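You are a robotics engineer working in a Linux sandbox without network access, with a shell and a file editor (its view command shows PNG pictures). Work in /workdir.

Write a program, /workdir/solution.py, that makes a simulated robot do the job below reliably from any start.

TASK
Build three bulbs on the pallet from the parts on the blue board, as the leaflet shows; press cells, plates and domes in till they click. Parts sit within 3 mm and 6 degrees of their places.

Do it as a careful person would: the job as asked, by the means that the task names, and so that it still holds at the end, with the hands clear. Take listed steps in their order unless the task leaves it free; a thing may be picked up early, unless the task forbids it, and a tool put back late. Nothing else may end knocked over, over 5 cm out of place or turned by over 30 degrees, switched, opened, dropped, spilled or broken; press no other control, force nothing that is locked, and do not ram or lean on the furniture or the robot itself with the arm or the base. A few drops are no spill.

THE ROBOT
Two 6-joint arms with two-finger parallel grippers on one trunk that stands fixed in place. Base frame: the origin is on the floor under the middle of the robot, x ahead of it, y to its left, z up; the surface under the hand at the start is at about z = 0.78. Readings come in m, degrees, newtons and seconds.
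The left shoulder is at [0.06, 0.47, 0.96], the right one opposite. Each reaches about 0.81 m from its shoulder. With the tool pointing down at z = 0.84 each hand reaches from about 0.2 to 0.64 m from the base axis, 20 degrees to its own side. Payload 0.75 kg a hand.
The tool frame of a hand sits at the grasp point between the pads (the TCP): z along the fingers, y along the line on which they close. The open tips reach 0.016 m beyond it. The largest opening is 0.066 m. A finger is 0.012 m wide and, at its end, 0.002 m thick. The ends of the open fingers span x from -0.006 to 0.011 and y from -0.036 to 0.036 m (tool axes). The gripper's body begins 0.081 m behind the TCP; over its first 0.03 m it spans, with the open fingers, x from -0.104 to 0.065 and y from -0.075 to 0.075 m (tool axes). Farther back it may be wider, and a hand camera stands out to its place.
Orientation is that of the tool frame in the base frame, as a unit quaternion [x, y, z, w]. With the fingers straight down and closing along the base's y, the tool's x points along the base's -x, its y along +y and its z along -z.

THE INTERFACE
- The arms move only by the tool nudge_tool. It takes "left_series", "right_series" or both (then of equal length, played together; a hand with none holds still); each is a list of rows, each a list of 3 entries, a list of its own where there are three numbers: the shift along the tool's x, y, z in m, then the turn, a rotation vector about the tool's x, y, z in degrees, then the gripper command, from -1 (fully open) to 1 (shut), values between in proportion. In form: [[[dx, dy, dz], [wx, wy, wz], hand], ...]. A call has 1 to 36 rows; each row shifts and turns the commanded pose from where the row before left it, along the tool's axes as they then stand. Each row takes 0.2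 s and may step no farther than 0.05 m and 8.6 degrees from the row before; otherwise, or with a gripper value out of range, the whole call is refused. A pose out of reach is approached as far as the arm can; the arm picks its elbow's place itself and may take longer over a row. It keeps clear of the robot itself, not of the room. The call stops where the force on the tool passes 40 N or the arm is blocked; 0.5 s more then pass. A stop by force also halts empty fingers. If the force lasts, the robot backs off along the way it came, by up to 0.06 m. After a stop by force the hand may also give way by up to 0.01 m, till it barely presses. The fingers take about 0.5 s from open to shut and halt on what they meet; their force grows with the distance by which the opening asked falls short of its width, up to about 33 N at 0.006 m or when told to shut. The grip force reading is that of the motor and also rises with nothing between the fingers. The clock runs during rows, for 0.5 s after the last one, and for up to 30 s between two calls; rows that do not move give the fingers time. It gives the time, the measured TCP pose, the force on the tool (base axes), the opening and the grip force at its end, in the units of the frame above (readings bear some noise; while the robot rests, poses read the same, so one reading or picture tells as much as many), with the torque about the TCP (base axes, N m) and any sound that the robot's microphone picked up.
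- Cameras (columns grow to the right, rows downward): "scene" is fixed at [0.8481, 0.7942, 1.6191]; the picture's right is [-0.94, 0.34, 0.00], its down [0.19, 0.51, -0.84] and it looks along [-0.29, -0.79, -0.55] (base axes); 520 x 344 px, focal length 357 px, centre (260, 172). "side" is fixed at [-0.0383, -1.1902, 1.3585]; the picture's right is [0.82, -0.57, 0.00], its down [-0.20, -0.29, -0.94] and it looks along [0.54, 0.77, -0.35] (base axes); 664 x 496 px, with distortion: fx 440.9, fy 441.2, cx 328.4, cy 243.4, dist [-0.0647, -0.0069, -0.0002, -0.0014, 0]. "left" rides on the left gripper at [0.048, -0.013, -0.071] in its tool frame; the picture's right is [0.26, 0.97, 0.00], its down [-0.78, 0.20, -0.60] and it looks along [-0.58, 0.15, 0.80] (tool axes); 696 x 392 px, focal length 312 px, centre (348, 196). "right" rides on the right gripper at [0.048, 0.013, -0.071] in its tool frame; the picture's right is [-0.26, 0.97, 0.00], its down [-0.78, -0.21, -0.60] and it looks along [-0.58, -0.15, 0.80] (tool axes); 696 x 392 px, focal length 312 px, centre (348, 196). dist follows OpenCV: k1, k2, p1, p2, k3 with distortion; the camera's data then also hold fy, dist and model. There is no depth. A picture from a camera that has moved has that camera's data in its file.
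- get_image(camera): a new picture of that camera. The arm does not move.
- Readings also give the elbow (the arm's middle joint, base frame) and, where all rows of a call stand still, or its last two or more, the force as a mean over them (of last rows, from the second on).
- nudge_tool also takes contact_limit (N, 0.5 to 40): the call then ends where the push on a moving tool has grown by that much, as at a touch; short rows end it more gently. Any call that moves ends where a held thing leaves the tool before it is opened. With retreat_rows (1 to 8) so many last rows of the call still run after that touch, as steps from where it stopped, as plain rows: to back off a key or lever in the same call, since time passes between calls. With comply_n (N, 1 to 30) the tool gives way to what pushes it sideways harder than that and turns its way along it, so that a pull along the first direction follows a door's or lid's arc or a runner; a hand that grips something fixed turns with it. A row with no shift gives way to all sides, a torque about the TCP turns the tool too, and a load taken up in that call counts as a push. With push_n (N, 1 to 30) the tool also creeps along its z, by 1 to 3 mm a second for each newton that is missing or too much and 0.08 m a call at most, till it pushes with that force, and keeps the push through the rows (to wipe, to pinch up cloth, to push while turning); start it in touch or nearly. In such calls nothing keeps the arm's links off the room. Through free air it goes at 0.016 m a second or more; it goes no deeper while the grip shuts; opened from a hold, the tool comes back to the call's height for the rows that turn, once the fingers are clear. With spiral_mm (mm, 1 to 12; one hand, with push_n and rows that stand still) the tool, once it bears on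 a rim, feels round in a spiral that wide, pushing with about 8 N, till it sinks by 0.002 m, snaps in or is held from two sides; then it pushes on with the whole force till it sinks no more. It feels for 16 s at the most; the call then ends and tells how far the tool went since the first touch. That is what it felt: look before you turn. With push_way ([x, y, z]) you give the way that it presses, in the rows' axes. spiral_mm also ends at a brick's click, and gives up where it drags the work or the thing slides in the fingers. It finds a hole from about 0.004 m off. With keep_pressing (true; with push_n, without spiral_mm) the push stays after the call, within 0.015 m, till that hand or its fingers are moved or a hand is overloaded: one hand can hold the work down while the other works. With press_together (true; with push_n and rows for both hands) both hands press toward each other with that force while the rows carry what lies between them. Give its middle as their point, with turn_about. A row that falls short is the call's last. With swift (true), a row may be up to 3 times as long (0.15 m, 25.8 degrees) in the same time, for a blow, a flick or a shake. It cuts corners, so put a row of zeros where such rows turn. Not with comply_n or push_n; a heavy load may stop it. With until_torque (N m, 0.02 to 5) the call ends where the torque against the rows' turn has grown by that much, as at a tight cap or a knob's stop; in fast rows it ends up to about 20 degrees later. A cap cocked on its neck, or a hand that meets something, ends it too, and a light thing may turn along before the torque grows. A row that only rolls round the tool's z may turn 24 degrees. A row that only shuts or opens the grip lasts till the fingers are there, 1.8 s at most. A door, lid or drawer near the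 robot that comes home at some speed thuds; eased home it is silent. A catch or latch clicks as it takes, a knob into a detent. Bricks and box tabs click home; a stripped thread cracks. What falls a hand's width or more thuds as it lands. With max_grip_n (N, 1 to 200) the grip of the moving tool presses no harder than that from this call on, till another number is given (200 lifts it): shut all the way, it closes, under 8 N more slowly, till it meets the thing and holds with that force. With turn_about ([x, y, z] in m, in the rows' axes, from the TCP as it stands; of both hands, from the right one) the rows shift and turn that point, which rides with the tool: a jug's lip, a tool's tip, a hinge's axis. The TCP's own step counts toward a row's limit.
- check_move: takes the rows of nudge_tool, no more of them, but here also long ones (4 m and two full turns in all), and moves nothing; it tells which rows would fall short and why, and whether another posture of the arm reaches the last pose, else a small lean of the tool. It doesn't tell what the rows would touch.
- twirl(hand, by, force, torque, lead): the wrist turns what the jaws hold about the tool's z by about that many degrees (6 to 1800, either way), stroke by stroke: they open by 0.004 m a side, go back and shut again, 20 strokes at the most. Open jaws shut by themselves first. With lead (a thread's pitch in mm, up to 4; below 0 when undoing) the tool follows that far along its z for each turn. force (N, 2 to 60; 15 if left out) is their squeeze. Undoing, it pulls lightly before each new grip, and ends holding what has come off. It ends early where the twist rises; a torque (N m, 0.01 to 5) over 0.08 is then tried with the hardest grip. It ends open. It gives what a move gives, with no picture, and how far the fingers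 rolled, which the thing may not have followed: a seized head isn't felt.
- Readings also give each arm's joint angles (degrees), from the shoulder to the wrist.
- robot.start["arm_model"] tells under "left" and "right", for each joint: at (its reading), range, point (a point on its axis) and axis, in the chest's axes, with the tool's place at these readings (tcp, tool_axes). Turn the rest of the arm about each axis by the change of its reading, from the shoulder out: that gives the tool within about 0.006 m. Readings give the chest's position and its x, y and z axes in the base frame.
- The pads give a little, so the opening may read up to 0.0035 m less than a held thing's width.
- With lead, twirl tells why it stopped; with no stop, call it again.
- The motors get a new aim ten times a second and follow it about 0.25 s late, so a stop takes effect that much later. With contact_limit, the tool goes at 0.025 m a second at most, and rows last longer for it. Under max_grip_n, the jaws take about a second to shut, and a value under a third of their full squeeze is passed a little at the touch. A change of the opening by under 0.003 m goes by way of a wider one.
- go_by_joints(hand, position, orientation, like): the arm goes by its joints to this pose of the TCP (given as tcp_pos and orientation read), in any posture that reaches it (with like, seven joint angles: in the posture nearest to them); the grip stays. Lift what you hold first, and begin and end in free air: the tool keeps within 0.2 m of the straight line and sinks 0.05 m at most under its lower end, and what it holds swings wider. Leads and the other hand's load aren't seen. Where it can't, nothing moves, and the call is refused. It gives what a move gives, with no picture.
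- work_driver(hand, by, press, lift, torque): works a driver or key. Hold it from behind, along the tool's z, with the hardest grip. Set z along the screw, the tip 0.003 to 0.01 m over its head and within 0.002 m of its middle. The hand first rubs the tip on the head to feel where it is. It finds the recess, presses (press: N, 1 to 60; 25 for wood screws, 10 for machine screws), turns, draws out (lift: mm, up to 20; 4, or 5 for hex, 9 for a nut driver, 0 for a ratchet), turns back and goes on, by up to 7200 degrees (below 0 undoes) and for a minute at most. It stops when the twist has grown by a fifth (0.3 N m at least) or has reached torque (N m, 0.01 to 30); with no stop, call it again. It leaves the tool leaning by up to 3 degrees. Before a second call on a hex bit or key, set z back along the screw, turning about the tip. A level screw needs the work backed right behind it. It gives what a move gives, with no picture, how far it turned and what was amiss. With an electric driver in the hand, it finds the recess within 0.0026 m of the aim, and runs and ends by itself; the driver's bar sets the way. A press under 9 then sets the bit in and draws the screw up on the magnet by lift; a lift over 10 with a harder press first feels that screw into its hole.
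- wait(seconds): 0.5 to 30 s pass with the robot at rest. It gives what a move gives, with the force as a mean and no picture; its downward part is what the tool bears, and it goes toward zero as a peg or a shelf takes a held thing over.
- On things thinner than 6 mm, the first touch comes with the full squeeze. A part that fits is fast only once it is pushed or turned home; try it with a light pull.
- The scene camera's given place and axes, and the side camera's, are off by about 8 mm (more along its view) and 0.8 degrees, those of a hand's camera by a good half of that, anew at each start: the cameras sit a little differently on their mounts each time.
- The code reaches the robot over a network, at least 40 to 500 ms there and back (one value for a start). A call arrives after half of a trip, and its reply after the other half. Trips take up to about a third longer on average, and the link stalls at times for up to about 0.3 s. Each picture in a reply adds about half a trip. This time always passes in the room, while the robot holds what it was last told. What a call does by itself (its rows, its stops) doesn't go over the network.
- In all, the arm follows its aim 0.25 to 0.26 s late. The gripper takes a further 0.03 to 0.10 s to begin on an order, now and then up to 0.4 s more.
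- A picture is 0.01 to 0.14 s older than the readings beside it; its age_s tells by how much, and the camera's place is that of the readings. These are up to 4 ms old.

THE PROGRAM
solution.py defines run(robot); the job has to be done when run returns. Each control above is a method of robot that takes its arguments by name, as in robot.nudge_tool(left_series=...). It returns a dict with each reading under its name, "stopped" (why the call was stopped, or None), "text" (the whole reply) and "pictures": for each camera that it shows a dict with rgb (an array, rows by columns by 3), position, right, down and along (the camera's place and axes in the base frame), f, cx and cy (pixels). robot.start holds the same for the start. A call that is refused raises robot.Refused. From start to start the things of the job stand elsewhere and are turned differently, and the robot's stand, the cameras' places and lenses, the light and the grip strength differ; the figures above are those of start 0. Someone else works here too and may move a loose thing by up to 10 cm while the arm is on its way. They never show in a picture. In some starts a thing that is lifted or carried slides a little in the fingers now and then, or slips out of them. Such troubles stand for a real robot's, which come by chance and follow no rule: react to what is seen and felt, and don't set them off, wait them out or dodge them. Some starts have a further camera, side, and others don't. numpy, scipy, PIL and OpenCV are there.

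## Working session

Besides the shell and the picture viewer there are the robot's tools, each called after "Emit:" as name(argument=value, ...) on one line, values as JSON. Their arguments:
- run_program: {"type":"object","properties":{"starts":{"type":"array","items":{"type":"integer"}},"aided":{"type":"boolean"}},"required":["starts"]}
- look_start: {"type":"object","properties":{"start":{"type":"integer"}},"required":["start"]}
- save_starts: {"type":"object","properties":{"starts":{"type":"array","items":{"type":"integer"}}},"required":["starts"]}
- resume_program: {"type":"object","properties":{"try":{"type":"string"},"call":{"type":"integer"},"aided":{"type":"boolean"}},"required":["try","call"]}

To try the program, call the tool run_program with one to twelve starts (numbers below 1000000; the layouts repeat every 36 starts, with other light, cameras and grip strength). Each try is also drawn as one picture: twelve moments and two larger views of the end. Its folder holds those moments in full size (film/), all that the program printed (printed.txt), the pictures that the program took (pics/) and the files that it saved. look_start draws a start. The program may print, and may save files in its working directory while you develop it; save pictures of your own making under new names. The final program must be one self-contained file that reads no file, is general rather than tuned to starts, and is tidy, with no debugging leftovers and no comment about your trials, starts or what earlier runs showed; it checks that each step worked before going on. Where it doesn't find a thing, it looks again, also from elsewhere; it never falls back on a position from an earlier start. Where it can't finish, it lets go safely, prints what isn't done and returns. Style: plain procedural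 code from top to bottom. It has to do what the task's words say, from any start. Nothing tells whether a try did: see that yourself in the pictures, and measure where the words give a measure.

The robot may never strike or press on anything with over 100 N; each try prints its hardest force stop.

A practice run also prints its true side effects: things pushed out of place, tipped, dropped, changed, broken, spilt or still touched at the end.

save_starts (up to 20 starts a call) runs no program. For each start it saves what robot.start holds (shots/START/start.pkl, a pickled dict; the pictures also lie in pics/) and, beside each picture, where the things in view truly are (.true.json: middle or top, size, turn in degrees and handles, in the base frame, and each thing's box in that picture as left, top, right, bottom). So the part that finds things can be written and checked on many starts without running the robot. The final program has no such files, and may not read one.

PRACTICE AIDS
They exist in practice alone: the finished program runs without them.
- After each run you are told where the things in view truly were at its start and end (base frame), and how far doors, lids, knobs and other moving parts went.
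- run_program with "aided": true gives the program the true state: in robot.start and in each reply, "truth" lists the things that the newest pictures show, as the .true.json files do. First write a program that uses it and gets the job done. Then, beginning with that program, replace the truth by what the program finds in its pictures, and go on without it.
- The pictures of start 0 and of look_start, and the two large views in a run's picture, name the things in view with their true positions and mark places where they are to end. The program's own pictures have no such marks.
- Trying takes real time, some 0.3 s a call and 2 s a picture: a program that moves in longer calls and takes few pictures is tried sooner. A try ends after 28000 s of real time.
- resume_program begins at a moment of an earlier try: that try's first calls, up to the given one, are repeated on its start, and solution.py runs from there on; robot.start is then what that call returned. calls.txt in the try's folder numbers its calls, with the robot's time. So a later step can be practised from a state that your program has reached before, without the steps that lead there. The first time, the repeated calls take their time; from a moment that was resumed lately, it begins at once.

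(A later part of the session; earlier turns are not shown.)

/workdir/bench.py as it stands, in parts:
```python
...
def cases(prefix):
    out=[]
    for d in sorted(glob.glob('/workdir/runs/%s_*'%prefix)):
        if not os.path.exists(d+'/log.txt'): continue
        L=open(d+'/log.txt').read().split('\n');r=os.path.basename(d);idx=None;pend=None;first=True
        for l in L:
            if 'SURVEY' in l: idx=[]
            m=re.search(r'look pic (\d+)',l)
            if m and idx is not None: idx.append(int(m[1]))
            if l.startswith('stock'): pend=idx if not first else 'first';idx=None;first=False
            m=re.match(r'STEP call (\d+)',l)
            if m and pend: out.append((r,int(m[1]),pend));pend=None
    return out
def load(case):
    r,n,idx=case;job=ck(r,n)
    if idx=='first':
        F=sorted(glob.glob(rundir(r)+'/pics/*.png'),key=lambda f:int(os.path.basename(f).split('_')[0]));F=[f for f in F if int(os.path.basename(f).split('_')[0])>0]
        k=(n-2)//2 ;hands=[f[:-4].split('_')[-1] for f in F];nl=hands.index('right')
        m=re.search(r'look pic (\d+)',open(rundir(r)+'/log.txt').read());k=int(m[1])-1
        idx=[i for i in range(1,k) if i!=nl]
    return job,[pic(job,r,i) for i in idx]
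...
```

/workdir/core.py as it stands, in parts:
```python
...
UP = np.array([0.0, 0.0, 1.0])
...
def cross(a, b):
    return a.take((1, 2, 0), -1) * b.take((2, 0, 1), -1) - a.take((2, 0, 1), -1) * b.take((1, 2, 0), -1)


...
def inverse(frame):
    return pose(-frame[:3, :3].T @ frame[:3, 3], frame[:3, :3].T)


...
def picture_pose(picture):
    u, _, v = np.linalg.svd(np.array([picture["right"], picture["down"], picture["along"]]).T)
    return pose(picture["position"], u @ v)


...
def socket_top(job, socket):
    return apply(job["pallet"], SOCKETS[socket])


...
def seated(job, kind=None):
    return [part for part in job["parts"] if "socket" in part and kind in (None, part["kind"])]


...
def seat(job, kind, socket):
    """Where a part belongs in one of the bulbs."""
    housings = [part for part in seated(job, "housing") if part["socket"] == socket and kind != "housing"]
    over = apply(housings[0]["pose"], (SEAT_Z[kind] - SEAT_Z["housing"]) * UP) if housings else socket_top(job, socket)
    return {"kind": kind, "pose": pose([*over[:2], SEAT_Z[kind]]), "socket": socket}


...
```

View /workdir/v/m.png

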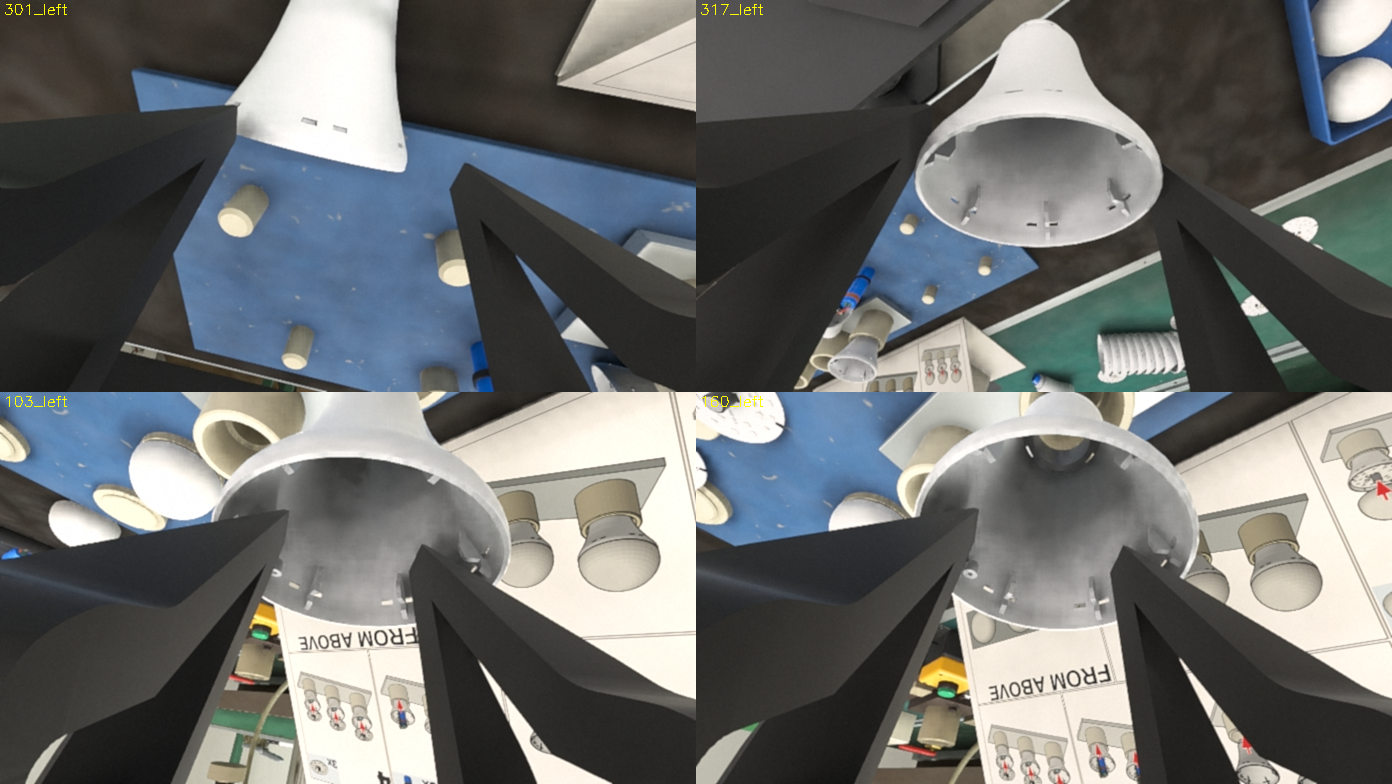

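```bash
cd /workdir; f(){ awk -v pat="$2" '/^STEP/{if(buf ~ pat && gsub(/PUT [a-z]* aim[^]]*\] False/,"&",buf)>=3) print buf; buf=""} {buf=buf"\n"$0}' runs/035_start$1/log.txt | grep -vE "look pic|grip [0-9]|settle" | sed 's/^ *//' | cut -c1-175; }; f 146 "PUT cell"; f 149 "PUT cell"; f 150 "PUT cell"
```

```text
STEP call 200 t 477 cpu 40
PLAN right cell w40 lean 30 h60 cost 2.7 from [-87.8 239.8 788.0] t1 to 2 t0 wrist [525.7  26.1  46.4 -52.5] [363.1 -28.3  28.9  49.3]
refit cell True merit 1.11 moved [ 0.1 -0.2 -0.1 -0.2 -0.3 -0.0] foot [-87.7 239.6 787.9] err [ 0.4 -0.5 -0.1] tilt 0.3/0 foot 788
trace 19.1,-5.3,-41.5 18.4,10.0,-38.4 11.3,4.7,-12.4 6.9,4.0,-12.7 1.3,0.9,-3.2 0.5,0.6,-0.2
hold pic 48 merit 1.08 seen 98 open 19.6 moved [ 1.0 -0.1 -0.3 -1.2  0.7  0.7] err [ 0.6 -1.4 -0.6] tilt 1.8/2 foot 825
picked True
hold pic 49 merit 1.04 seen 97 open 19.6 moved [ 0.1  0.0  0.1 -0.1  0.1  0.1] err [-0.2 -0.8 -0.2] tilt 1.6/1 foot 908
trace -0.6,-0.9,-81.8 -0.4,-1.6,-17.6 -1.0,-0.7,-5.6 -0.9,-0.6,-2.1 -0.4,-0.4,-0.4
trace -0.4,-0.4,-10.4 -1.9,0.0,-6.3
bear 2.0 miss [ 0.5 -1.8 -6.2] F [-1.4  0.0  4.2]
PUT cell aim [0.0 0.0] False foot [-1.4  1.2 20.2] open 19.4
hold pic 50 merit 1.05 seen 89 open 16.9 moved [-0.7  0.7 -0.2  0.4  1.7 -0.3] err [-0.3 -0.3  0.5] tilt 2.0/2 foot 903
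trace -0.3,2.8,-77.5 -0.2,-0.3,-18.2 1.2,-0.8,-5.5 -0.0,-1.5,-1.6 0.4,0.1,-1.3
trace 0.4,0.1,-11.3 -3.4,0.5,-6.4
bear 2.0 miss [-0.8  0.2 -6.5] F [ 3.7 -0.0  0.4]
PUT cell aim [0.0 0.0] False foot [ 0.8  0.4 20.5] open 16.9
hold pic 51 merit 1.02 seen 91 open 16.9 moved [ 1.2 -0.4 -0.8  0.4  1.4 -0.3] err [ 0.3 -0.7  0.7] tilt 1.0/1 foot 905
trace 0.1,2.8,-78.8 -0.5,-0.5,-17.6 0.5,-0.1,-5.2 0.0,-0.6,-1.4
trace 0.0,-0.6,-11.4 -1.6,0.0,-6.5
bear 2.0 miss [ 0.1 -0.4 -6.6] F [ 3.6  0.6 -0.4]
PUT cell aim [1.5 0.0] False foot [ 1.2  0.2 20.6] open 16.9
hold pic 52 merit 1.03 seen 91 open 16.9 moved [ 0.4 -0.2 -0.3  0.1  0.5 -0.1] err [-0.9 -0.6  0.3] tilt 0.8/1 foot 903
trace 1.0,1.1,-76.3 0.9,0.3,-20.2 -0.4,-0.7,-9.1 -0.6,-0.9,-2.1 -0.6,-1.2,-0.5 0.7,2.1,1.1 1.0,2.5,1.3 -0.1,-0.0,1.7 2.4,-0.6,1.9 0.1,2.8,0.0 0.2,-1.5,0.1 -2.2,-2.1,-1.0
trace -2.2,-2.1,-11.0 -1.1,0.4,-7.2
bear 2.0 miss [ 0.1 -0.1 -6.3] F [1.2 1.1 4.8]
bear 2.0 miss [ 0.2 -0.2 -6.3] F [0.4 0.2 5.0]
PUT cell aim [-0.8  1.3] False foot [-1.0  1.4 20.3] open 16.9
hold pic 53 merit 1.03 seen 91 open 16.9 moved [-0.8 -0.1  0.5  0.1 -0.8 -0.1] err [-0.4  0.2 -0.1] tilt 0.7/1 foot 906
trace 0.8,2.9,-78.9 1.4,-1.0,-19.0 1.2,-0.4,-6.6 -1.3,0.5,-0.9 -0.2,0.6,0.1
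trace -0.2,0.6,-9.9 -1.2,0.6,-6.4
bear 2.0 miss [ 2.8 -0.6 -4.0] F [-3.7 -0.4 -0.3]
bear 2.0 miss [ 2.6 -1.7 -1.5] F [-1.4  0.3 -0.6]
bear 2.0 miss [ 1.3 -1.4 -0.5] F [-0.1 -0.0  1.6]
bear 2.0 miss [ 2.3 -1.5  3.1] F [ 1.1 -0.7  1.4]
PUT cell aim [-0.8 -1.3] True foot [-3.5 -1.3 10.9] open 16.9

STEP call 283 t 584 cpu 59
PLAN right cell w40 lean 0 h60 cost 0.9 from [-130.7   78.1  780.3] t0 to 2 t0 wrist [493.9  -0.5  64.9  48.0] [481.8   0.0  68.1 -52.9]
refit cell True merit 1.03 moved [-0.5  0.2 -0.2  0.5  0.4  0.0] foot [-131.3   78.3  780.0] err [-1.2  0.1  0.0] tilt 0.3/0 foot 780
trace -1.5,-0.4,-45.9 -0.2,0.5,-18.4 -0.5,0.4,-5.8 -0.1,0.6,-1.2
hold pic 74 merit 0.92 seen 58 open 17.1 moved [ 0.2 -0.8 -0.4  0.4  0.3 -0.0] err [-1.2 -0.8  0.3] tilt 0.4/0 foot 818
picked True
hold pic 75 merit 0.79 seen 59 open 17.1 moved [ 0.3  0.0  0.4 -0.1  0.4 -0.0] err [ 0.3 -1.4 -1.0] tilt 0.3/1 foot 907
trace 1.7,-0.2,-79.0 -0.9,-3.3,-17.4 -0.5,-2.6,-8.0 -0.4,-1.7,-4.3 -0.4,-0.8,-0.4
trace -0.4,-0.8,-10.4 -1.7,0.0,-5.3
bear 2.0 miss [-1.3  0.4 -5.4] F [4.8 0.0 1.0]
PUT cell aim [0.0 0.0] False foot [ 1.3  0.5 19.4] open 17.1
hold pic 76 merit 0.77 seen 59 open 17.1 moved [-0.2 -0.2  0.1  0.2 -0.2 -0.0] err [ 0.6 -2.1 -0.9] tilt 0.6/1 foot 907
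trace -1.0,2.6,-79.1 0.3,-0.8,-18.9 0.5,-1.0,-5.4 -0.0,-0.8,-1.3
trace -0.0,-0.8,-11.3 0.0,-0.9,-5.1
bear 2.0 miss [ 0.1 -1.0 -5.3] F [-2.2 -0.1  3.2]
PUT cell aim [0.0 0.0] False foot [-0.7  0.7 19.3] open 17.1
hold pic 77 merit 0.76 seen 59 open 17.1 moved [-0.0 -0.0  0.0  0.0  0.0 -0.0] err [ 0.5 -2.0 -1.1] tilt 0.2/0 foot 906
trace -0.0,0.8,-77.9 -0.8,-1.0,-18.8 0.1,-1.7,-6.0 0.0,-1.6,-1.3 0.4,-0.7,-0.8
trace 0.4,-0.7,-10.8 -1.4,-0.5,-5.3
bear 2.0 miss [-0.9 -0.1 -5.0] F [-3.5  0.3  4.4]
PUT cell aim [1.5 0.0] False foot [ 2.2  0.6 19.0] open 17.1
hold pic 78 merit 0.73 seen 58 open 17.1 moved [-0.7 -0.0  0.2  0.0 -0.6  0.0] err [ 1.0 -2.1 -1.1] tilt 0.6/1 foot 905
trace -1.0,2.9,-76.9 -1.0,-1.0,-19.4 -0.6,-2.3,-7.0 -0.6,-1.5,-3.6 -0.0,-0.9,-0.8
trace -0.0,-0.9,-10.8 -1.5,-1.0,-4.8
bear 2.0 miss [-1.7 -0.7 -4.8] F [ 1.4  0.5 10.1]
PUT cell aim [-0.8  1.3] False foot [ 0.2  2.9 18.8] open 17.1
hold pic 79 merit 0.75 seen 58 open 17.1 moved [-0.3  0.3 -0.1 -0.3 -0.2  0.0] err [ 0.2 -1.2 -1.0] tilt 0.4/1 foot 907
trace -0.3,0.5,-79.0 -0.3,-1.9,-16.0 0.2,-2.0,-3.9 -0.1,-1.3,-0.6 0.2,0.9,1.2
trace 0.2,0.9,-8.8 0.4,1.7,-4.2
bear 2.0 miss [ 0.7  1.1 -3.9] F [ 0.3 -0.4  1.2]
PUT cell aim [-0.8 -1.3] False foot [-0.6 -2.6 17.9] open 17.1
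hold pic 80 merit 0.73 seen 58 open 17.1 moved [ 0.0 -0.2  0.2  0.2  0.1  0.0] err [ 0.5 -1.8 -1.4] tilt 0.5/1 foot 909
trace 1.0,0.9,-80.6 -0.4,0.1,-18.2 -0.5,0.0,-6.3 -0.9,-0.3,-0.5
trace -0.9,-0.3,-10.5 -1.0,-0.1,-4.9
bear 2.0 miss [-1.0 -0.1 -4.9] F [1.6 0.4 8.9]
PUT cell aim [-2.5  0.0] False foot [-1.7  0.7 18.9] open 17.1
hold pic 81 merit 0.72 seen 58 open 17.1 moved [-0.1 -0.1 -0.0  0.1 -0.1  0.0] err [ 1.2 -1.7 -1.4] tilt 0.3/1 foot 906
trace 1.8,-0.3,-77.6 -1.0,-1.8,-18.9 -1.0,-2.0,-6.7 -0.8,-1.1,-0.7 0.1,-0.6,0.1
trace 0.1,-0.6,-9.9 -0.4,-0.6,-3.0
bear 2.0 miss [ 1.1  0.8 -0.8] F [-1.1  0.6  0.5]
bear 2.0 miss [0.9 1.2 0.8] F [-0.0 -0.4  0.2]
PUT cell aim [ 1.3 -2.2] True foot [ 1.3 -3.7 13.2] open 17.1

STEP call 169 t 388 cpu 30
PLAN right cell w40 lean 30 h60 cost 8.1 from [ -4.9 283.0 788.3] t0 to 2 t0 wrist [579.3   4.8  50.5  -9.6] [365.8 -35.0  34.9  66.8]
refit cell True merit 0.87 moved [-0.1 -0.1 -0.1  0.1  0.0  0.0] foot [ -5.0 283.0 788.2] err [ 1.0 -1.1  0.2] tilt 0.1/0 foot 788
trace 22.2,-1.0,-38.7 9.2,2.0,-14.2 1.1,2.9,-5.4 1.8,2.0,-4.9 1.5,-0.3,0.0 0.3,-0.3,-1.4
hold pic 39 merit 0.99 seen 99 open 21.5 moved [ 0.1  0.5 -0.6 -1.8  0.3  1.0] err [ 0.1 -1.3  0.5] tilt 2.2/2 foot 825
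picked True
hold pic 40 merit 0.97 seen 99 open 21.5 moved [ 0.3 -0.0  0.4 -0.2  0.4  0.1] err [ 0.4 -1.2  0.5] tilt 1.8/2 foot 909
trace 1.0,-1.1,-82.6 -3.8,2.1,-18.0 -2.3,0.2,-15.3 -1.5,-0.2,-3.6 -0.2,0.9,0.0
trace -0.2,0.9,-10.0 -2.3,1.1,-6.0
bear 2.0 miss [-1.4 -0.2 -6.1] F [-0.9 -0.9  7.6]
PUT cell aim [0.0 0.0] False foot [ 1.0  1.0 20.1] open 21.5
hold pic 41 merit 0.91 seen 98 open 21.5 moved [-2.0 -0.7  1.0  0.6 -2.0 -0.3] err [ 0.1 -0.8  0.2] tilt 1.9/2 foot 905
trace -0.7,1.5,-78.2 -3.2,4.2,-18.8 0.9,0.7,-16.7 -1.8,-1.1,-7.3 -2.1,-1.1,-1.0 -1.5,-0.7,-0.7 -0.2,-0.2,-0.1
trace -0.2,-0.2,-10.1 -0.9,0.5,-6.3
bear 2.0 miss [ 0.3 -0.5 -6.1] F [-0.3 -0.1  6.7]
PUT cell aim [0.0 0.0] False foot [-0.6  0.2 20.1] open 21.5
hold pic 42 merit 0.93 seen 97 open 21.5 moved [-2.0 -0.1  1.2  0.1 -1.9  0.0] err [ 0.4 -1.5 -0.0] tilt 1.5/2 foot 905
trace 1.4,1.9,-78.0 -4.6,2.0,-19.3 -1.8,1.5,-17.0 -1.6,0.8,-5.8 -0.4,-0.4,-0.8
trace -0.4,-0.4,-10.8 -2.0,1.6,-6.0
bear 2.0 miss [-1.2  0.8 -5.9] F [ 1.3 -0.7  5.4]
PUT cell aim [1.5 0.0] False foot [ 3.0  0.0 19.9] open 21.1
hold pic 43 merit 0.93 seen 97 open 21.1 moved [-0.8 -0.2  0.3  0.1 -0.8 -0.0] err [ 0.1 -0.9 -0.3] tilt 0.9/1 foot 906
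trace 0.3,-0.4,-78.7 -2.5,2.9,-18.0 -3.0,1.7,-12.1 -1.7,-0.0,-8.4 0.3,-1.5,-2.0 -0.1,0.9,0.1
trace -0.1,0.9,-9.9 -3.1,1.7,-6.0
bear 2.0 miss [-0.6 -0.7 -6.2] F [4.0 0.2 0.9]
PUT cell aim [-0.8  1.3] False foot [-0.7  2.3 20.2] open 21.1
hold pic 44 merit 0.95 seen 97 open 21.1 moved [ 0.9 -0.2 -0.4  0.2  1.0 -0.1] err [-0.4 -1.6 -0.2] tilt 0.9/1 foot 905
trace 2.4,-0.3,-77.8 -3.9,2.4,-18.3 -1.6,0.6,-14.9 -1.3,-0.2,-4.3 -0.9,-0.1,-0.4
trace -0.9,-0.1,-10.4 -0.7,0.2,-2.3
bear 2.0 miss [1.4 0.2 0.6] F [ 5.3 -0.3 -2.7]
PUT cell aim [-0.8 -1.3] True foot [-1.8 -2.3 13.4] open 21.1
```

```bash
cd /workdir; cat > stat1.py <<'E'
import glob,re,sys,pickle,numpy as np
sys.path.insert(0,'/workdir')
np.set_printoptions(precision=1,suppress=True,linewidth=170,floatmode='fixed')
import os
os.chdir('/workdir/v')
from core import *
for d in sorted(glob.glob('/workdir/runs/%s_*'%sys.argv[1])):
    cks=sorted(glob.glob(d+'/ck_*.pkl'),key=lambda f:int(f.split('ck_')[1][:-4]))
    job,b0=pickle.load(open(cks[-1],'rb'))
    L=open(d+'/log.txt').read()
    for h in sorted(seated(job,'housing'),key=lambda h:h['socket']):
        s=h['socket'];top=socket_top(job,s)
        out='%s s%d nv%d cellaim %s domeaim %s'%(d[-3:],s,len(h['views']),(seat(job,'cell',s)['pose'][:2,3]-top[:2])*1000,(seat(job,'dome',s)['pose'][:2,3]-top[:2])*1000)
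        for kind in('cell','plate','dome'):
            for b in L.split('STEP'):
                m=re.search(r'PLAN (\w+) %s .*lean (-?\d+).* to %d t0'%(kind,s),b)
                if m: 
                    P=re.findall(r'PUT \w+ aim \[.*?\] (\w+) foot \[(.*?)\]',b)
                    if P: out+=' | %s%s%s '%(kind[0],m[1][0],m[2])+''.join(p[0][0] for p in P)+(' %s'%P[-1][1].split()[:2] if kind=='cell' else '')
        print(out.replace("'",""))
E
python3 stat1.py 035
```

```text
145 s0 nv3 cellaim [-0.2 -0.9] domeaim [ 0.5 -0.6]
146 s0 nv3 cellaim [ 0.1 -1.0] domeaim [ 0.2 -0.4] | cl30 T [-1.2, 1.4] | pr30 T | dr15 T
146 s1 nv1 cellaim [0.2 1.8] domeaim [-0.1  0.8] | cr0 T [-1.6, -2.0] | pr15 T | dr0 T
146 s2 nv1 cellaim [3.7 2.1] domeaim [0.4 0.7] | cr30 FFFFT [-3.5, -1.3] | pr0 T | dr0 T
148 s0 nv1 cellaim [ 1.3 -2.2] domeaim [ 0.6 -1.0] | cr30 T [-2.4, 1.1] | pr15 T | dr15 T
148 s1 nv3 cellaim [-0.3 -0.2] domeaim [-0.0 -0.3] | cr0 T [-0.2, -0.7] | pr0 T | dr0 T
148 s2 nv1 cellaim [2.4 1.2] domeaim [ 1.4 -0.1] | cr30 T [-0.9, -1.8] | pr0 T | dr0 T
149 s0 nv1 cellaim [ 1.1 -1.1] domeaim [ 0.1 -0.0] | cl30 T [-0.6, 2.3] | pr30 T | dr30 T
149 s1 nv3 cellaim [-0.5 -0.3] domeaim [-0.4  0.4] | cr15 T [-0.2, -0.9] | pr15 T | dr15 T
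149 s2 nv1 cellaim [-0.4  1.6] domeaim [-0.3  0.3] | cr0 FFFFFFT [1.3, -3.7] | pr0 T | dr0 T
150 s0 nv1 cellaim [ 1.4 -1.7] domeaim [ 0.6 -0.3] | cl30 T [-2.5, 2.8] | pr15 T | dr15 T
150 s1 nv1 cellaim [-0.2  0.9] domeaim [-0.6  0.1] | cr15 T [-1.7, -0.8] | pr0 T | dr0 T
150 s2 nv1 cellaim [2.8 1.7] domeaim [-0.9  0.3] | cr30 FFFFT [-1.8, -2.3] | pr0 T | dr-15 T
170 s0 nv3 cellaim [-0.3 -1.2] domeaim [-0.1 -0.3] | cr15 FT [-0.4, 0.1] | pr15 T | dr15 T
170 s1 nv1 cellaim [0.7 1.5] domeaim [0.3 0.4] | cr15 T [-0.1, -0.8] | pr0 T | dr0 T
170 s2 nv1 cellaim [-0.4  0.2] domeaim [-0.5 -0.1] | cr0 T [-0.2, 0.5] | pr-15 T | dr0 T
171 s0 nv3 cellaim [-0.6  0.5] domeaim [-0.7  0.6] | cr30 FT [-0.9, -0.6] | pr30 T | dr30 T
171 s1 nv1 cellaim [1.7 1.0] domeaim [0.9 0.4] | cr15 T [-1.8, -1.4] | pr15 T | dr15 T
171 s2 nv1 cellaim [1.0 2.1] domeaim [0.0 0.6] | cr15 FT [-2.6, -2.1] | pr15 T | dr15 T
173 s0 nv1 cellaim [1.2 1.5] domeaim [0.7 0.7] | cr30 T [-1.9, -2.3] | pr30 T | dr30 T
173 s1 nv1 cellaim [1.5 2.0] domeaim [0.4 0.3] | cr30 T [-2.6, -1.7] | pr15 T | dr15 FFT
173 s2 nv1 cellaim [1.2 1.5] domeaim [0.1 0.2] | cr15 FT [-2.6, -1.0] | pr15 T | dr15 T
175 s0 nv1 cellaim [ 0.9 -2.5] domeaim [ 0.6 -1.7] | cr30 T [-3.6, -0.7] | pr30 T | dr30 FFFFFFFF
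175 s1 nv1 cellaim [1.1 1.9] domeaim [0.8 0.3] | cr15 T [-0.0, -1.9] | pr15 T | dr15 FFT
175 s2 nv1 cellaim [2.0 2.2] domeaim [0.8 0.3] | cr15 T [-0.9, -1.2] | pr0 T | dr0 T
177 s0 nv1 cellaim [0.6 0.1] domeaim [ 0.4 -0.3] | cr30 T [-1.9, -0.6] | pr15 T | dr30 T
177 s1 nv1 cellaim [1.3 1.6] domeaim [0.7 0.6] | cr15 T [-2.3, -1.8] | pr-15 T | dr15 FT
177 s2 nv1 cellaim [ 1.7 -0.5] domeaim [ 0.9 -0.5] | cr0 T [-1.9, -0.0] | pr0 T | dr0 T
178 s0 nv1 cellaim [ 0.1 -0.5] domeaim [ 0.0 -0.1] | cl15 FT [-0.8, 1.5] | pl15 T | dr30 FFT
178 s1 nv1 cellaim [ 0.4 -1.2] domeaim [ 0.1 -0.5] | cr15 FT [-1.3, 0.5] | pr15 T | dr-30 T
178 s2 nv3 cellaim [ 1.3 -0.6] domeaim [0.7 0.2] | cr0 T [-1.8, 0.3] | pr0 T | dr0 T
```

```bash
cd /workdir; awk '/^STEP/{if(buf ~ /PLAN right dome/ && (gsub(/PUT [a-z]* aim[^]]*\] False/,"&",buf)>=1 || buf ~ /picked False/)) print buf; buf=""} {buf=buf"\n"$0}' runs/035_start175/log.txt | grep -vE "look pic|settle" | sed 's/^ *//' | cut -c1-165 | awk 'NR<42 || NR>118'
```

```text
STEP call 334 t 683 cpu 40
PLAN right dome w66 lean 30 h8 cost 1.2 from [ 151.0 -335.8  782.8] t5 to 0 t0 wrist [442.9  30.0  34.7 -60.9] [497.8  -4.1  39.7   7.7]
refit dome True merit 1.07 moved [ 0.3 -0.1 -0.3  0.2 -0.4 -0.0] foot [ 151.3 -336.0  782.4] err [-0.3  0.4  1.0] tilt 4.2/5 foot 780
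trace 19.8,10.1,-41.0 9.6,3.5,-14.7 3.5,0.0,-7.1 0.3,-0.2,-2.2 0.5,-0.2,-0.3
grip 59.2
hold pic 62 merit 0.49 seen 70 open 59.2 moved [-0.8  0.0  0.6 -0.1  0.1  0.0] err [ 1.5  1.4 -1.2] tilt 4.3/5 foot 818
picked True
hold pic 63 merit 0.56 seen 69 open 59.2 moved [-1.5 -0.4  1.6  0.0  0.0 -0.0] err [ 2.3  2.1 -0.4] tilt 1.4/1 foot 911
trace -6.2,2.6,-22.0 -0.1,-0.3,-19.7 -0.0,-0.8,-9.4 -0.7,-0.1,-3.5 -0.5,-0.0,-0.2
trace -0.5,-0.0,-4.2 0.9,-0.1,-0.8
bear 2.0 miss [ 2.4  0.9 -4.5] F [5.8 0.1 0.2]
bear 2.0 miss [ 0.8  1.2 -4.4] F [2.3 0.5 4.8]
bear 3.1 miss [ 0.7  1.1 -4.4] F [-2.4  0.3  5.1]
bear 4.805000000000001 miss [ 0.7  1.1 -4.3] F [-0.1 -0.2  9.0]
bear 7.447750000000001 miss [ 2.5  1.1 -4.0] F [-2.1  0.0 11.8]
bear 11.544012500000003 miss [ 3.8  0.3 -3.4] F [-1.8 -0.3 14.0]
PUT dome aim [0.0 0.0] False foot [-2.5 -2.9 -0.6] open 58.8
hold pic 64 merit 0.51 seen 70 open 58.9 moved [-0.5 -0.1  0.0  0.0  0.0 -0.0] err [ 3.3  1.7 -0.0] tilt 0.3/1 foot 906
trace 0.7,0.3,-16.4 -0.9,0.4,-4.9 0.6,0.1,-0.6
trace 0.6,0.1,-4.6 0.4,-0.2,-1.4
bear 2.0 miss [ 2.9  0.8 -4.2] F [-5.0 -1.6  2.7]
bear 2.0 miss [ 2.1  0.8 -4.1] F [-3.8 -0.6  4.2]
bear 3.1 miss [ 0.1  1.0 -4.1] F [ 1.5 -0.9  6.2]
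bear 4.805000000000001 miss [ 0.0  0.9 -4.0] F [ 1.1 -0.2  9.2]
bear 7.447750000000001 miss [ 1.2  0.7 -3.8] F [ 0.8 -1.1 11.2]
bear 11.544012500000003 miss [ 3.3 -0.5 -3.1] F [-0.7  0.6 16.3]
PUT dome aim [0.0 0.0] False foot [-2.6 -2.0 -0.9] open 58.8
hold pic 65 merit 0.47 seen 72 open 58.9 moved [-0.6 -0.2 -0.4  0.0  0.0 -0.0] err [ 3.4  1.7 -0.8] tilt 0.3/0 foot 907
trace 0.3,0.6,-16.6 -0.8,1.6,-5.0 -0.4,1.1,-1.2 0.9,-0.4,0.9
trace 0.9,-0.4,-3.1 0.4,-0.7,-0.4
bear 2.0 miss [ 1.7 -2.2 -4.1] F [-3.8  0.9  4.6]
bear 2.0 miss [ 1.6 -2.1 -4.1] F [-2.5  1.5  3.3]
bear 3.1 miss [ 0.6 -1.6 -4.0] F [0.6 1.1 6.7]
bear 4.805000000000001 miss [ 0.4 -1.5 -3.9] F [-0.4  0.2  7.4]
bear 7.447750000000001 miss [ 0.6 -1.7 -3.7] F [-1.6 -0.7 11.1]
bear 11.544012500000003 miss [ 1.7 -1.7 -3.4] F [-1.1 -0.9 15.3]
PUT dome aim [1.5 0.0] False foot [-0.9 -0.1 -0.6] open 58.8
hold pic 66 merit 0.51 seen 74 open 58.9 moved [-0.2 -0.0  0.2  0.0  0.1 -0.0] err [ 3.9  1.4 -0.3] tilt 0.1/0 foot 908
trace -1.3,-1.2,-18.1 -0.7,-1.9,-4.3 -0.4,-0.1,-0.4
trace -0.4,-0.1,-4.4 0.9,-0.6,0.3
bear 3.1 miss [ 1.3  0.3 -3.8] F [0.8 0.2 3.6]
bear 4.805000000000001 miss [ 1.8  0.3 -3.5] F [1.8 0.4 4.5]
bear 7.447750000000001 miss [ 2.0  0.5 -2.5] F [3.5 1.0 8.2]
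bear 7.447750000000001 miss [ 1.6  0.6 -2.6] F [3.0 0.3 8.4]
bear 11.544012500000003 miss [ 2.5  0.7 -2.8] F [-0.6  1.0 11.2]
PUT dome aim [0.0 0.0] False foot [-1.6 -2.1 -1.2] open 59.2
hold pic 75 merit 0.51 seen 64 open 59.4 moved [-0.0  0.1 -0.1  0.0 -0.1 -0.0] err [ 2.7  1.7 -0.3] tilt 0.4/2 foot 909
trace -0.0,0.7,-20.1 -0.4,-0.2,-7.7 -0.9,0.0,-1.8 0.2,0.0,1.2
trace 0.2,0.0,-2.8 0.3,0.1,-1.7
bear 2.0 miss [ 1.0  0.2 -5.4] F [1.2 0.2 1.7]
bear 2.0 miss [ 0.7  0.3 -4.5] F [ 0.6 -0.6  1.9]
bear 2.0 miss [ 1.3  0.2 -3.3] F [-1.6  0.7  1.4]
bear 2.0 miss [ 1.2  0.3 -3.2] F [-3.0  0.3  1.5]
bear 3.1 miss [ 0.7  0.3 -3.1] F [0.4 0.5 2.6]
call 511 nudge_tool {} stopped: None heard: snap
bear 4.805000000000001 miss [ 0.7  0.4 -2.2] F [ 0.5 -0.0  5.6]
PUT dome aim [1.5 0.0] True foot [ 1.2 -0.7 -1.8] open 59.2

STEP call 513 t 945 cpu 43
PLAN right dome w66 lean 0 h8 cost 0.2 from [  54.3 -402.3  785.2] t9 to 2 t0 wrist [425.2  11.6  50.1 -23.4] [505.5  -0.0  73.8  -2.0]
refit dome True merit 1.05 moved [-0.2 -0.4  0.1 -0.9 -0.1 -0.1] foot [  54.2 -402.7  785.3] err [-1.3  0.8  1.7] tilt 8.2/9 foot 777
trace 6.4,5.2,-43.0 1.7,0.7,-17.8 -1.1,-0.9,-7.6 0.4,-1.0,-2.9 0.7,-0.9,-1.1
grip 58.7
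call 521 nudge_tool {} stopped: stopped in row 5 (right hand): the held thing left the tool; the commanded pose is now the measured one heard: None
picked False

STEP call 565 t 1056 cpu 47
PLAN right dome w66 lean 0 h8 cost 0.2 from [  53.7 -399.6  785.4] t9 to 2 t0 wrist [427.4  11.3  51.2  16.8] [505.5  -0.0  73.9  -2.1]
refit dome True merit 1.08 moved [-0.1 -0.1 -0.2 -0.7  1.1  0.1] foot [  53.6 -399.7  785.3] err [-0.2  0.6  0.7] tilt 7.8/9 foot 777
trace 1.3,8.5,-43.2 1.0,2.1,-18.7 0.2,-0.1,-7.0 -0.9,-0.2,-1.4
grip 58.7
call 572 nudge_tool {} stopped: stopped in row 4 (right hand): the held thing left the tool; the commanded pose is now the measured one heard: None
picked False
```

```bash
cd /workdir; cat > stat2.py <<'E'
import glob,re,sys,numpy as np
np.set_printoptions(precision=1,suppress=True,linewidth=170,floatmode='fixed')
num=lambda s:np.array(s.split(),float)
for kind in sys.argv[2:]:
  rows=[]
  for d in sorted(glob.glob('/workdir/runs/%s_*'%sys.argv[1])):
    for b in open(d+'/log.txt').read().split('STEP'):
        m=re.search(r'PLAN (\w+) %s w(\d+) lean (-?\d+).*? t(\d+) to (\d) t0'%kind,b)
        if not m: continue
        r=re.search(r'refit \w+ True.*err \[(.*?)\]',b);H=re.findall(r'hold pic \d+ merit (\S+) seen \d+ open (\S+) moved \[(.*?)\] err \[(.*?)\] tilt (\S+)',b)
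        P=re.findall(r'PUT \w+ aim \[.*?\] (\w+) foot \[(.*?)\]',b)
        if len(H)<2: continue
        print(d[-3:],m[1][0],'w'+m[2],'L'+m[3],'t'+m[4],'s'+m[5],'pre',num(r[1]),'op',H[0][1],'m',H[0][0],H[1][0],'mv',num(H[0][2])[:3],num(H[1][2])[:3],'err',num(H[1][3]),H[1][4],''.join(p[0][0] for p in P))
        rows.append(np.r_[num(r[1]),num(H[0][2])[:3]+num(H[1][2])[:3],num(H[1][3])])
  print(kind,'mean',np.mean(rows,0),'sd',np.std(rows,0))
E
python3 stat2.py 035 dome housing
```

```text
146 r w66 L15 t15 s0 pre [0.6 0.5 1.3] op 60.4 m 0.56 0.46 mv [ 0.0 -0.6 -0.9] [-0.0 -0.2 -0.1] err [0.4 0.4 0.0] 1.0/4 T
146 r w66 L0 t7 s1 pre [-0.4 -0.1  0.9] op 60.6 m 0.52 0.53 mv [-0.3 -0.2  0.8] [-0.3  0.1  0.4] err [ 0.3 -0.2  0.4] 1.1/5 T
146 r w66 L0 t1 s2 pre [-0.3  0.0  1.3] op 59.9 m 0.54 0.52 mv [-0.5  0.1  0.4] [-0.2  0.1  0.2] err [ 0.6  0.5 -0.4] 1.6/1 T
148 r w66 L15 t9 s0 pre [ 0.5 -0.2  0.2] op 60.3 m 0.46 0.46 mv [-0.5 -0.1  0.0] [ 0.1 -0.3  0.8] err [1.1 0.0 0.7] 1.2/2 T
148 r w66 L0 t0 s1 pre [0.0 0.1 0.9] op 60.3 m 0.45 0.51 mv [-0.2  0.2 -0.2] [-0.9  0.4  1.1] err [ 1.4  0.6 -1.2] 1.0/1 T
148 r w66 L0 t2 s2 pre [0.3 0.2 1.1] op 60.6 m 0.41 0.50 mv [-1.1  0.0  0.3] [-0.2 -0.0  0.2] err [1.0 0.8 0.6] 1.3/5 T
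149 r w66 L30 t7 s0 pre [-0.2  0.2  1.1] op 59.7 m 0.62 0.45 mv [-1.8  0.4  2.2] [-0.3 -0.0  0.4] err [1.2 0.4 0.1] 0.8/3 T
149 r w66 L15 t3 s1 pre [0.1 0.7 1.4] op 60.6 m 0.52 0.50 mv [-0.5 -0.2 -0.1] [-0.0 -0.1 -0.0] err [ 0.4 -1.0  0.3] 1.1/3 T
149 r w66 L0 t0 s2 pre [0.0 0.0 0.7] op 60.0 m 0.49 0.45 mv [-1.5 -0.3  1.3] [ 0.2  0.1 -0.3] err [ 1.0 -0.7 -1.0] 0.8/1 T
150 r w66 L15 t11 s0 pre [-0.2  0.4  0.7] op 61.1 m 0.52 0.48 mv [-1.6  0.7 -0.3] [-0.1 -0.0 -0.1] err [ 0.6  1.0 -0.1] 2.1/1 T
150 r w66 L0 t1 s1 pre [-0.2 -0.2  0.3] op 60.7 m 0.39 0.48 mv [0.0 0.0 0.0] [-0.4 -0.2 -0.5] err [-0.3  0.7  0.2] 1.1/2 T
150 r w66 L-15 t15 s2 pre [ 0.9  0.3 -0.0] op 59.9 m 0.47 0.51 mv [-0.0 -0.1  0.4] [-0.0 -0.2  0.2] err [ 0.3 -0.2 -0.5] 0.8/1 T
170 r w66 L15 t3 s0 pre [-0.4  0.4  0.9] op 60.1 m 0.49 0.52 mv [-1.0 -0.1  0.4] [-0.8 -1.0  0.9] err [ 1.3  1.0 -0.8] 1.5/1 T
170 r w66 L0 t2 s1 pre [-0.6  0.5  1.1] op 60.1 m 0.54 0.52 mv [-0.8 -0.2  0.4] [-0.2 -0.2  0.2] err [ 0.0  0.8 -0.1] 1.6/3 T
170 r w66 L0 t0 s2 pre [0.0 0.1 0.7] op 61.1 m 0.46 0.58 mv [-0.6  0.0  0.2] [-0.1 -0.0  0.1] err [ 1.4  0.6 -0.4] 0.8/1 T
171 r w66 L30 t9 s0 pre [-0.5 -0.1  0.9] op 59.8 m 0.57 0.49 mv [-1.1 -0.1  1.3] [-0.3 -0.7  1.9] err [ 0.7  0.2 -0.7] 1.0/1 T
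171 r w66 L15 t6 s1 pre [-0.1  0.3  0.1] op 60.5 m 0.53 0.45 mv [-0.3 -0.2  0.0] [ 0.1 -0.1  0.8] err [ 0.6 -0.2  0.6] 0.8/0 T
171 r w66 L15 t0 s2 pre [ 0.0 -0.1  0.6] op 60.9 m 0.53 0.40 mv [-1.4  0.8  1.7] [ 0.3 -0.0  1.4] err [ 1.0  0.8 -0.1] 0.6/0 T
173 r w66 L30 t11 s0 pre [-0.0 -0.2  0.5] op 59.7 m 0.58 0.44 mv [-1.7 -0.7  1.9] [-0.0 -0.1  0.2] err [0.1 0.9 0.7] 1.0/1 T
173 r w66 L15 t0 s1 pre [-0.0 -0.1  0.6] op 60.4 m 0.59 0.47 mv [-1.5 -0.6  2.1] [ 0.2  0.1 -0.2] err [ 1.6  1.0 -0.5] 1.0/1 FFT
173 r w66 L15 t14 s2 pre [0.3 1.3 0.8] op 59.7 m 0.50 0.45 mv [-2.6 -0.7  1.7] [ 0.1  0.1 -0.1] err [0.8 0.2 0.7] 0.6/5 T
175 r w66 L30 t5 s0 pre [-0.3  0.4  1.0] op 59.2 m 0.49 0.56 mv [-0.8  0.0  0.6] [-1.5 -0.4  1.6] err [ 2.3  2.1 -0.4] 1.4/1 FFFFFFFF
175 r w66 L15 t0 s1 pre [ 0.2 -0.1  0.6] op 59.4 m 0.56 0.48 mv [-1.8 -0.3  1.8] [ 0.0  0.0 -0.1] err [ 2.5  1.4 -1.2] 0.7/1 FFT
175 r w66 L0 t9 s2 pre [-0.2  0.1  0.6] op 59.2 m 0.50 0.52 mv [ 0.0 -0.1  1.2] [-0.1 -0.1  0.3] err [ 1.7 -0.2 -0.7] 0.6/3 T
177 r w66 L30 t6 s0 pre [-0.5  0.1  0.3] op 59.8 m 0.61 0.46 mv [-0.4  0.1  0.1] [-0.2  0.1  0.2] err [1.4 0.6 0.1] 0.9/1 T
177 r w66 L15 t9 s1 pre [-1.1 -0.1  1.1] op 59.8 m 0.58 0.52 mv [-0.9 -0.2  1.6] [-0.2 -0.1  0.3] err [ 2.1  0.6 -1.1] 1.0/4 FT
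177 r w66 L0 t8 s2 pre [0.1 0.7 0.7] op 60.9 m 0.54 0.51 mv [-0.5 -0.2  0.7] [-0.2  0.1  0.2] err [ 0.2 -0.2 -1.0] 0.8/3 T
178 r w66 L-30 t15 s1 pre [ 0.3 -0.3  0.6] op 59.8 m 0.49 0.47 mv [ 0.1  0.1 -0.2] [-0.0 -0.2  0.2] err [-0.8 -0.7 -0.1] 1.2/2 T
178 r w66 L30 t7 s0 pre [-0.6 -0.2  1.1] op 60.9 m 0.60 0.51 mv [-0.3 -0.5 -0.2] [ 0.0 -0.5  0.1] err [0.5 0.8 1.0] 1.3/4 FFT
178 r w66 L0 t1 s2 pre [-0.1  0.3  1.1] op 60.5 m 0.58 0.47 mv [-0.9  0.8  1.2] [ 0.4 -0.2  1.8] err [1.0 0.2 1.0] 1.4/1 T
dome mean [-0.1  0.2  0.8 -1.0 -0.2  1.1  0.9  0.4 -0.1] sd [0.4 0.3 0.4 0.7 0.5 1.1 0.7 0.6 0.7]
145 l w2 L30 t0 s1 pre [-0.0 -0.3  0.5] op 35.7 m 0.64 0.43 mv [0.3 2.6 2.3] [ 0.3 -1.6  0.0] err [1.5 0.0 1.0] 1.2/1 FFFFF
145 l w2 L20 t0 s0 pre [-0.0  0.1  0.6] op 37.2 m 0.79 0.63 mv [-1.2 -0.1  1.7] [0.3 0.1 0.2] err [1.8 0.2 0.2] 0.7/1 T
146 l w64 L65 t73 s0 pre [-1.5  0.1  1.3] op 48.6 m 1.07 0.33 mv [-1.6  1.4 -1.9] [0.0 0.0 0.0] err [ 1.8 -0.3  0.4] 0.7/1 T
146 r w2 L30 t0 s1 pre [-0.0 -0.1  0.5] op 35.5 m 0.80 0.70 mv [-0.3 -0.6  2.6] [-0.5  0.8  0.8] err [ 0.2 -0.3  0.4] 1.5/1 T
146 r w2 L0 t1 s2 pre [ 0.7 -0.1 -0.3] op 35.0 m 0.72 0.74 mv [-1.6  0.7  0.3] [-0.1 -0.0  0.6] err [ 0.8 -0.0  0.2] 0.7/2 FT
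148 l w2 L30 t0 s0 pre [0.0 1.2 0.3] op 30.4 m 0.78 0.38 mv [-0.8 -0.9  0.6] [0.0 0.0 0.0] err [ 2.5 -0.4  0.3] 1.6/2 T
148 r w2 L20 t1 s2 pre [0.2 0.3 0.1] op 35.9 m 0.80 0.69 mv [1.9 1.6 0.2] [ 0.5 -0.1  0.4] err [-0.8 -0.3  1.2] 0.5/1 T
148 r w64 L75 t73 s1 pre [-0.3  0.2  1.0] op 44.2 m 0.91 0.39 mv [-1.0 -1.1 -2.5] [0.0 0.0 0.0] err [1.4 0.2 1.1] 0.2/1 T
149 l w2 L30 t0 s0 pre [ 0.0 -0.2  0.5] op 34.2 m 0.47 0.43 mv [-0.5 -0.5  0.6] [-0.3  0.7  0.6] err [-0.1 -0.2  0.2] 0.9/1 T
149 l w64 L65 t73 s1 pre [-0.1  0.3  0.8] op 44.4 m 1.03 0.12 mv [-3.7 -1.2 -2.1] [0.0 0.0 0.0] err [ 0.7 -0.6 -0.6] 0.5/1 T
149 r w2 L30 t1 s2 pre [0.4 0.3 0.6] op 34.8 m 0.80 0.63 mv [1.7 1.4 1.0] [-1.0 -1.0  1.1] err [1.3 0.6 0.3] 2.0/2 T
150 l w2 L30 t0 s0 pre [ 1.6 -0.7  0.3] op 33.7 m 0.76 0.49 mv [-2.0 -0.1  1.1] [-0.4 -0.2  0.3] err [ 0.7 -1.0  0.7] 1.0/1 T
150 r w2 L-20 t0 s2 pre [ 0.1 -0.4  0.4] op 34.4 m 0.63 0.62 mv [-2.3 -1.1  0.4] [ 2.7 -0.2  1.6] err [-1.4  0.6 -0.2] 2.8/3 T
150 r w2 L30 t0 s1 pre [0.2 0.1 0.4] op 32.6 m 0.81 0.72 mv [ 0.1 -1.2  0.9] [-0.7  0.2  0.8] err [-0.3  0.1  0.5] 1.7/1 T
170 l w64 L65 t80 s0 pre [-0.7  0.1  0.6] op 43.9 m 1.02 0.08 mv [-3.1 -0.2  0.3] [0.0 0.0 0.0] err [1.8 0.7 0.7] 0.2/1 T
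170 r w2 L30 t0 s1 pre [-0.0 -0.3  0.8] op 35.0 m 0.75 0.68 mv [-0.2  0.4  1.8] [-0.5  0.1  0.8] err [1.4 0.8 0.6] 1.4/1 T
170 r w2 L0 t1 s2 pre [0.5 0.0 0.0] op 37.0 m 0.76 0.77 mv [-1.5  0.0  0.4] [ 0.4 -0.1  0.5] err [ 1.0  0.2 -0.8] 1.5/3 FFFFFT
171 l w64 L65 t73 s0 pre [ 0.6 -0.1  0.0] op 50.6 m 1.07 0.28 mv [ 0.0 -0.7 -0.4] [0.0 0.0 0.0] err [-2.2  0.2 -4.7] 0.5/5 T
171 r w2 L30 t1 s1 pre [0.3 0.0 0.3] op 31.9 m 0.77 0.52 mv [-0.7  0.5  1.0] [0.5 0.2 0.3] err [-0.5  0.3 -0.1] 0.7/1 FT
171 r w2 L30 t1 s2 pre [0.1 0.3 0.3] op 35.0 m 0.80 0.61 mv [-1.4  0.5  2.1] [-0.8 -0.9  0.8] err [1.1 1.0 0.1] 1.2/1 T
173 r w2 L30 t1 s0 pre [ 1.6  0.6 -0.2] op 33.8 m 0.66 0.60 mv [-1.9 -0.7  0.9] [-0.8 -0.7  0.7] err [-0.1  1.2  0.6] 0.5/0 T
173 r w2 L30 t0 s1 pre [ 0.1 -0.1  0.5] op 35.0 m 0.78 0.68 mv [-0.9  1.1  1.5] [-1.0 -0.6  1.0] err [ 0.2 -0.2  0.4] 0.7/1 T
173 r w2 L10 t1 s2 pre [0.0 0.4 0.3] op 36.5 m 0.67 0.71 mv [-0.3  0.1 -0.0] [-3.4  0.3  1.9] err [ 0.6  1.3 -1.1] 2.7/2 T
175 l w2 L30 t0 s0 pre [ 0.6 -0.5 -0.3] op 34.7 m 0.55 0.44 mv [ 0.3 -2.3  2.6] [-1.3  0.4  1.0] err [-0.1 -1.8  0.3] 0.8/1 FT
175 r w2 L30 t0 s1 pre [ 0.2 -0.0  0.8] op 36.0 m 0.72 0.63 mv [1.3 2.9 2.4] [-1.4 -0.4  1.3] err [ 1.6  0.7 -0.2] 2.0/2 T
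175 r w2 L10 t0 s2 pre [ 0.4  0.6 -0.3] op 37.8 m 0.69 0.66 mv [-1.8 -0.5  0.3] [-0.1 -0.1  0.6] err [ 1.0  0.2 -0.6] 0.5/1 T
177 r w2 L30 t0 s0 pre [ 0.2 -0.0  0.5] op 34.3 m 0.63 0.54 mv [1.5 1.0 2.3] [-0.7 -1.0  1.1] err [0.5 1.5 0.5] 0.4/0 T
177 r w2 L20 t0 s1 pre [0.1 0.1 0.5] op 35.9 m 0.78 0.68 mv [0.1 0.5 0.8] [ 0.4 -0.3  0.3] err [-0.1  1.0  0.5] 0.8/1 T
177 r w2 L20 t1 s2 pre [0.8 0.4 0.0] op 36.4 m 0.80 0.66 mv [-0.2  1.0  0.4] [0.7 0.3 0.3] err [-0.9 -0.4 -0.3] 1.5/1 T
178 l w2 L20 t0 s0 pre [0.4 0.1 0.8] op 36.0 m 0.77 0.60 mv [-0.7  0.2  0.6] [ 0.9 -0.2  0.5] err [-0.1  0.0  0.4] 1.8/2 T
178 l w2 L30 t0 s1 pre [ 0.3 -0.0  0.6] op 32.3 m 0.68 0.49 mv [-1.4  0.1  1.1] [ 0.8 -0.5  0.5] err [ 1.6 -0.7  0.4] 1.0/1 T
178 r w2 L0 t0 s2 pre [ 0.6 -0.2  0.4] op 36.0 m 0.76 0.74 mv [-1.3  0.6  0.1] [ 0.4 -0.2  0.4] err [ 0.8  0.6 -0.4] 1.0/3 T
housing mean [ 0.2  0.1  0.4 -0.9  0.0  1.3  0.6  0.2  0.1] sd [0.5 0.4 0.4 1.4 0.9 1.5 1.0 0.7 1.0]
```

```bash
cd /workdir; cat > stat3.py <<'E'
import glob,re,sys,os,json,pickle,numpy as np
sys.path.insert(0,'/workdir');os.chdir('/workdir/v')
from core import *
np.set_printoptions(precision=1,suppress=True,linewidth=170,floatmode='fixed')
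num=lambda s:np.array(s.split(),float)
for kind in sys.argv[2:]:
  rows=[]
  for d in sorted(glob.glob('/workdir/runs/%s_*'%sys.argv[1])):
    F=[g for g in sorted(glob.glob(d+'/pics/*.json'),key=lambda f:int(os.path.basename(f).split('_')[0])) if int(os.path.basename(g).split('_')[0])>0 and 'true' not in g]
    job=pickle.load(open(sorted(glob.glob(d+'/ck_*'))[0],'rb'))[0]
    for b in open(d+'/log.txt').read().split('STEP'):
        m=re.search(r'PLAN (\w+) %s w(\d+) lean (-?\d+).*? t(\d+) to (\d) t0'%kind,b)
        if not m: continue
        H=re.findall(r'hold pic (\d+) merit (\S+) seen \d+ open (\S+) moved \[(.*?)\] err \[(.*?)\] tilt (\S+)',b)
        if len(H)<2 or (kind=='housing' and m[2]!='2'): continue
        R=(picture_pose(json.load(open(F[int(H[1][0])-1])))@inverse(job[m[1]]['read_mount']))[:3,:3]
        mv=num(H[0][3])[:3]+num(H[1][3])[:3];e=num(H[1][4]);pe=e-R@mv
        y=R[:,1];x=np.cross(y,UP);B=np.array([x,y,UP])
        rows.append(np.r_[B@e,B@pe])
  rows=np.array(rows)
  print(kind,len(rows),'(facing, y, up) fit err mean',rows.mean(0)[:3],'sd',rows.std(0)[:3],' prior err mean',rows.mean(0)[3:],'sd',rows.std(0)[3:])
E
python3 stat3.py 035 dome housing plate cell; python3 stat3.py 034 dome housing plate cell
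```

```text
dome 30 (facing, y, up) fit err mean [ 1.0 -0.2 -0.1] sd [0.8 0.5 0.7]  prior err mean [-0.2  0.0  0.6] sd [0.9 0.7 1.0]
housing 27 (facing, y, up) fit err mean [0.6 0.2 0.2] sd [0.8 0.8 0.5]  prior err mean [-0.7  0.1  1.6] sd [1.1 1.4 1.1]
plate 30 (facing, y, up) fit err mean [ 0.6 -0.0  0.2] sd [0.5 0.6 0.4]  prior err mean [0.2 0.1 0.5] sd [0.8 0.9 0.5]
cell 30 (facing, y, up) fit err mean [0.7 0.1 0.1] sd [1.3 0.7 0.8]  prior err mean [0.5 0.3 0.5] sd [1.6 0.8 1.1]/workdir/stat3.py:21: RuntimeWarning: Mean of empty slice.
  print(kind,len(rows),'(facing, y, up) fit err mean',rows.mean(0)[:3],'sd',rows.std(0)[:3],' prior err mean',rows.mean(0)[3:],'sd',rows.std(0)[3:])
numpy/_core/_methods.py:144: RuntimeWarning: invalid value encountered in scalar divide
  ret = ret.dtype.type(ret / rcount)
Traceback (most recent call last):
  File "/workdir/stat3.py", line 21, in <module>
    print(kind,len(rows),'(facing, y, up) fit err mean',rows.mean(0)[:3],'sd',rows.std(0)[:3],' prior err mean',rows.mean(0)[3:],'sd',rows.std(0)[3:])
                                                        ~~~~~~~~~~~~^^^^
IndexError: invalid index to scalar variable.
```

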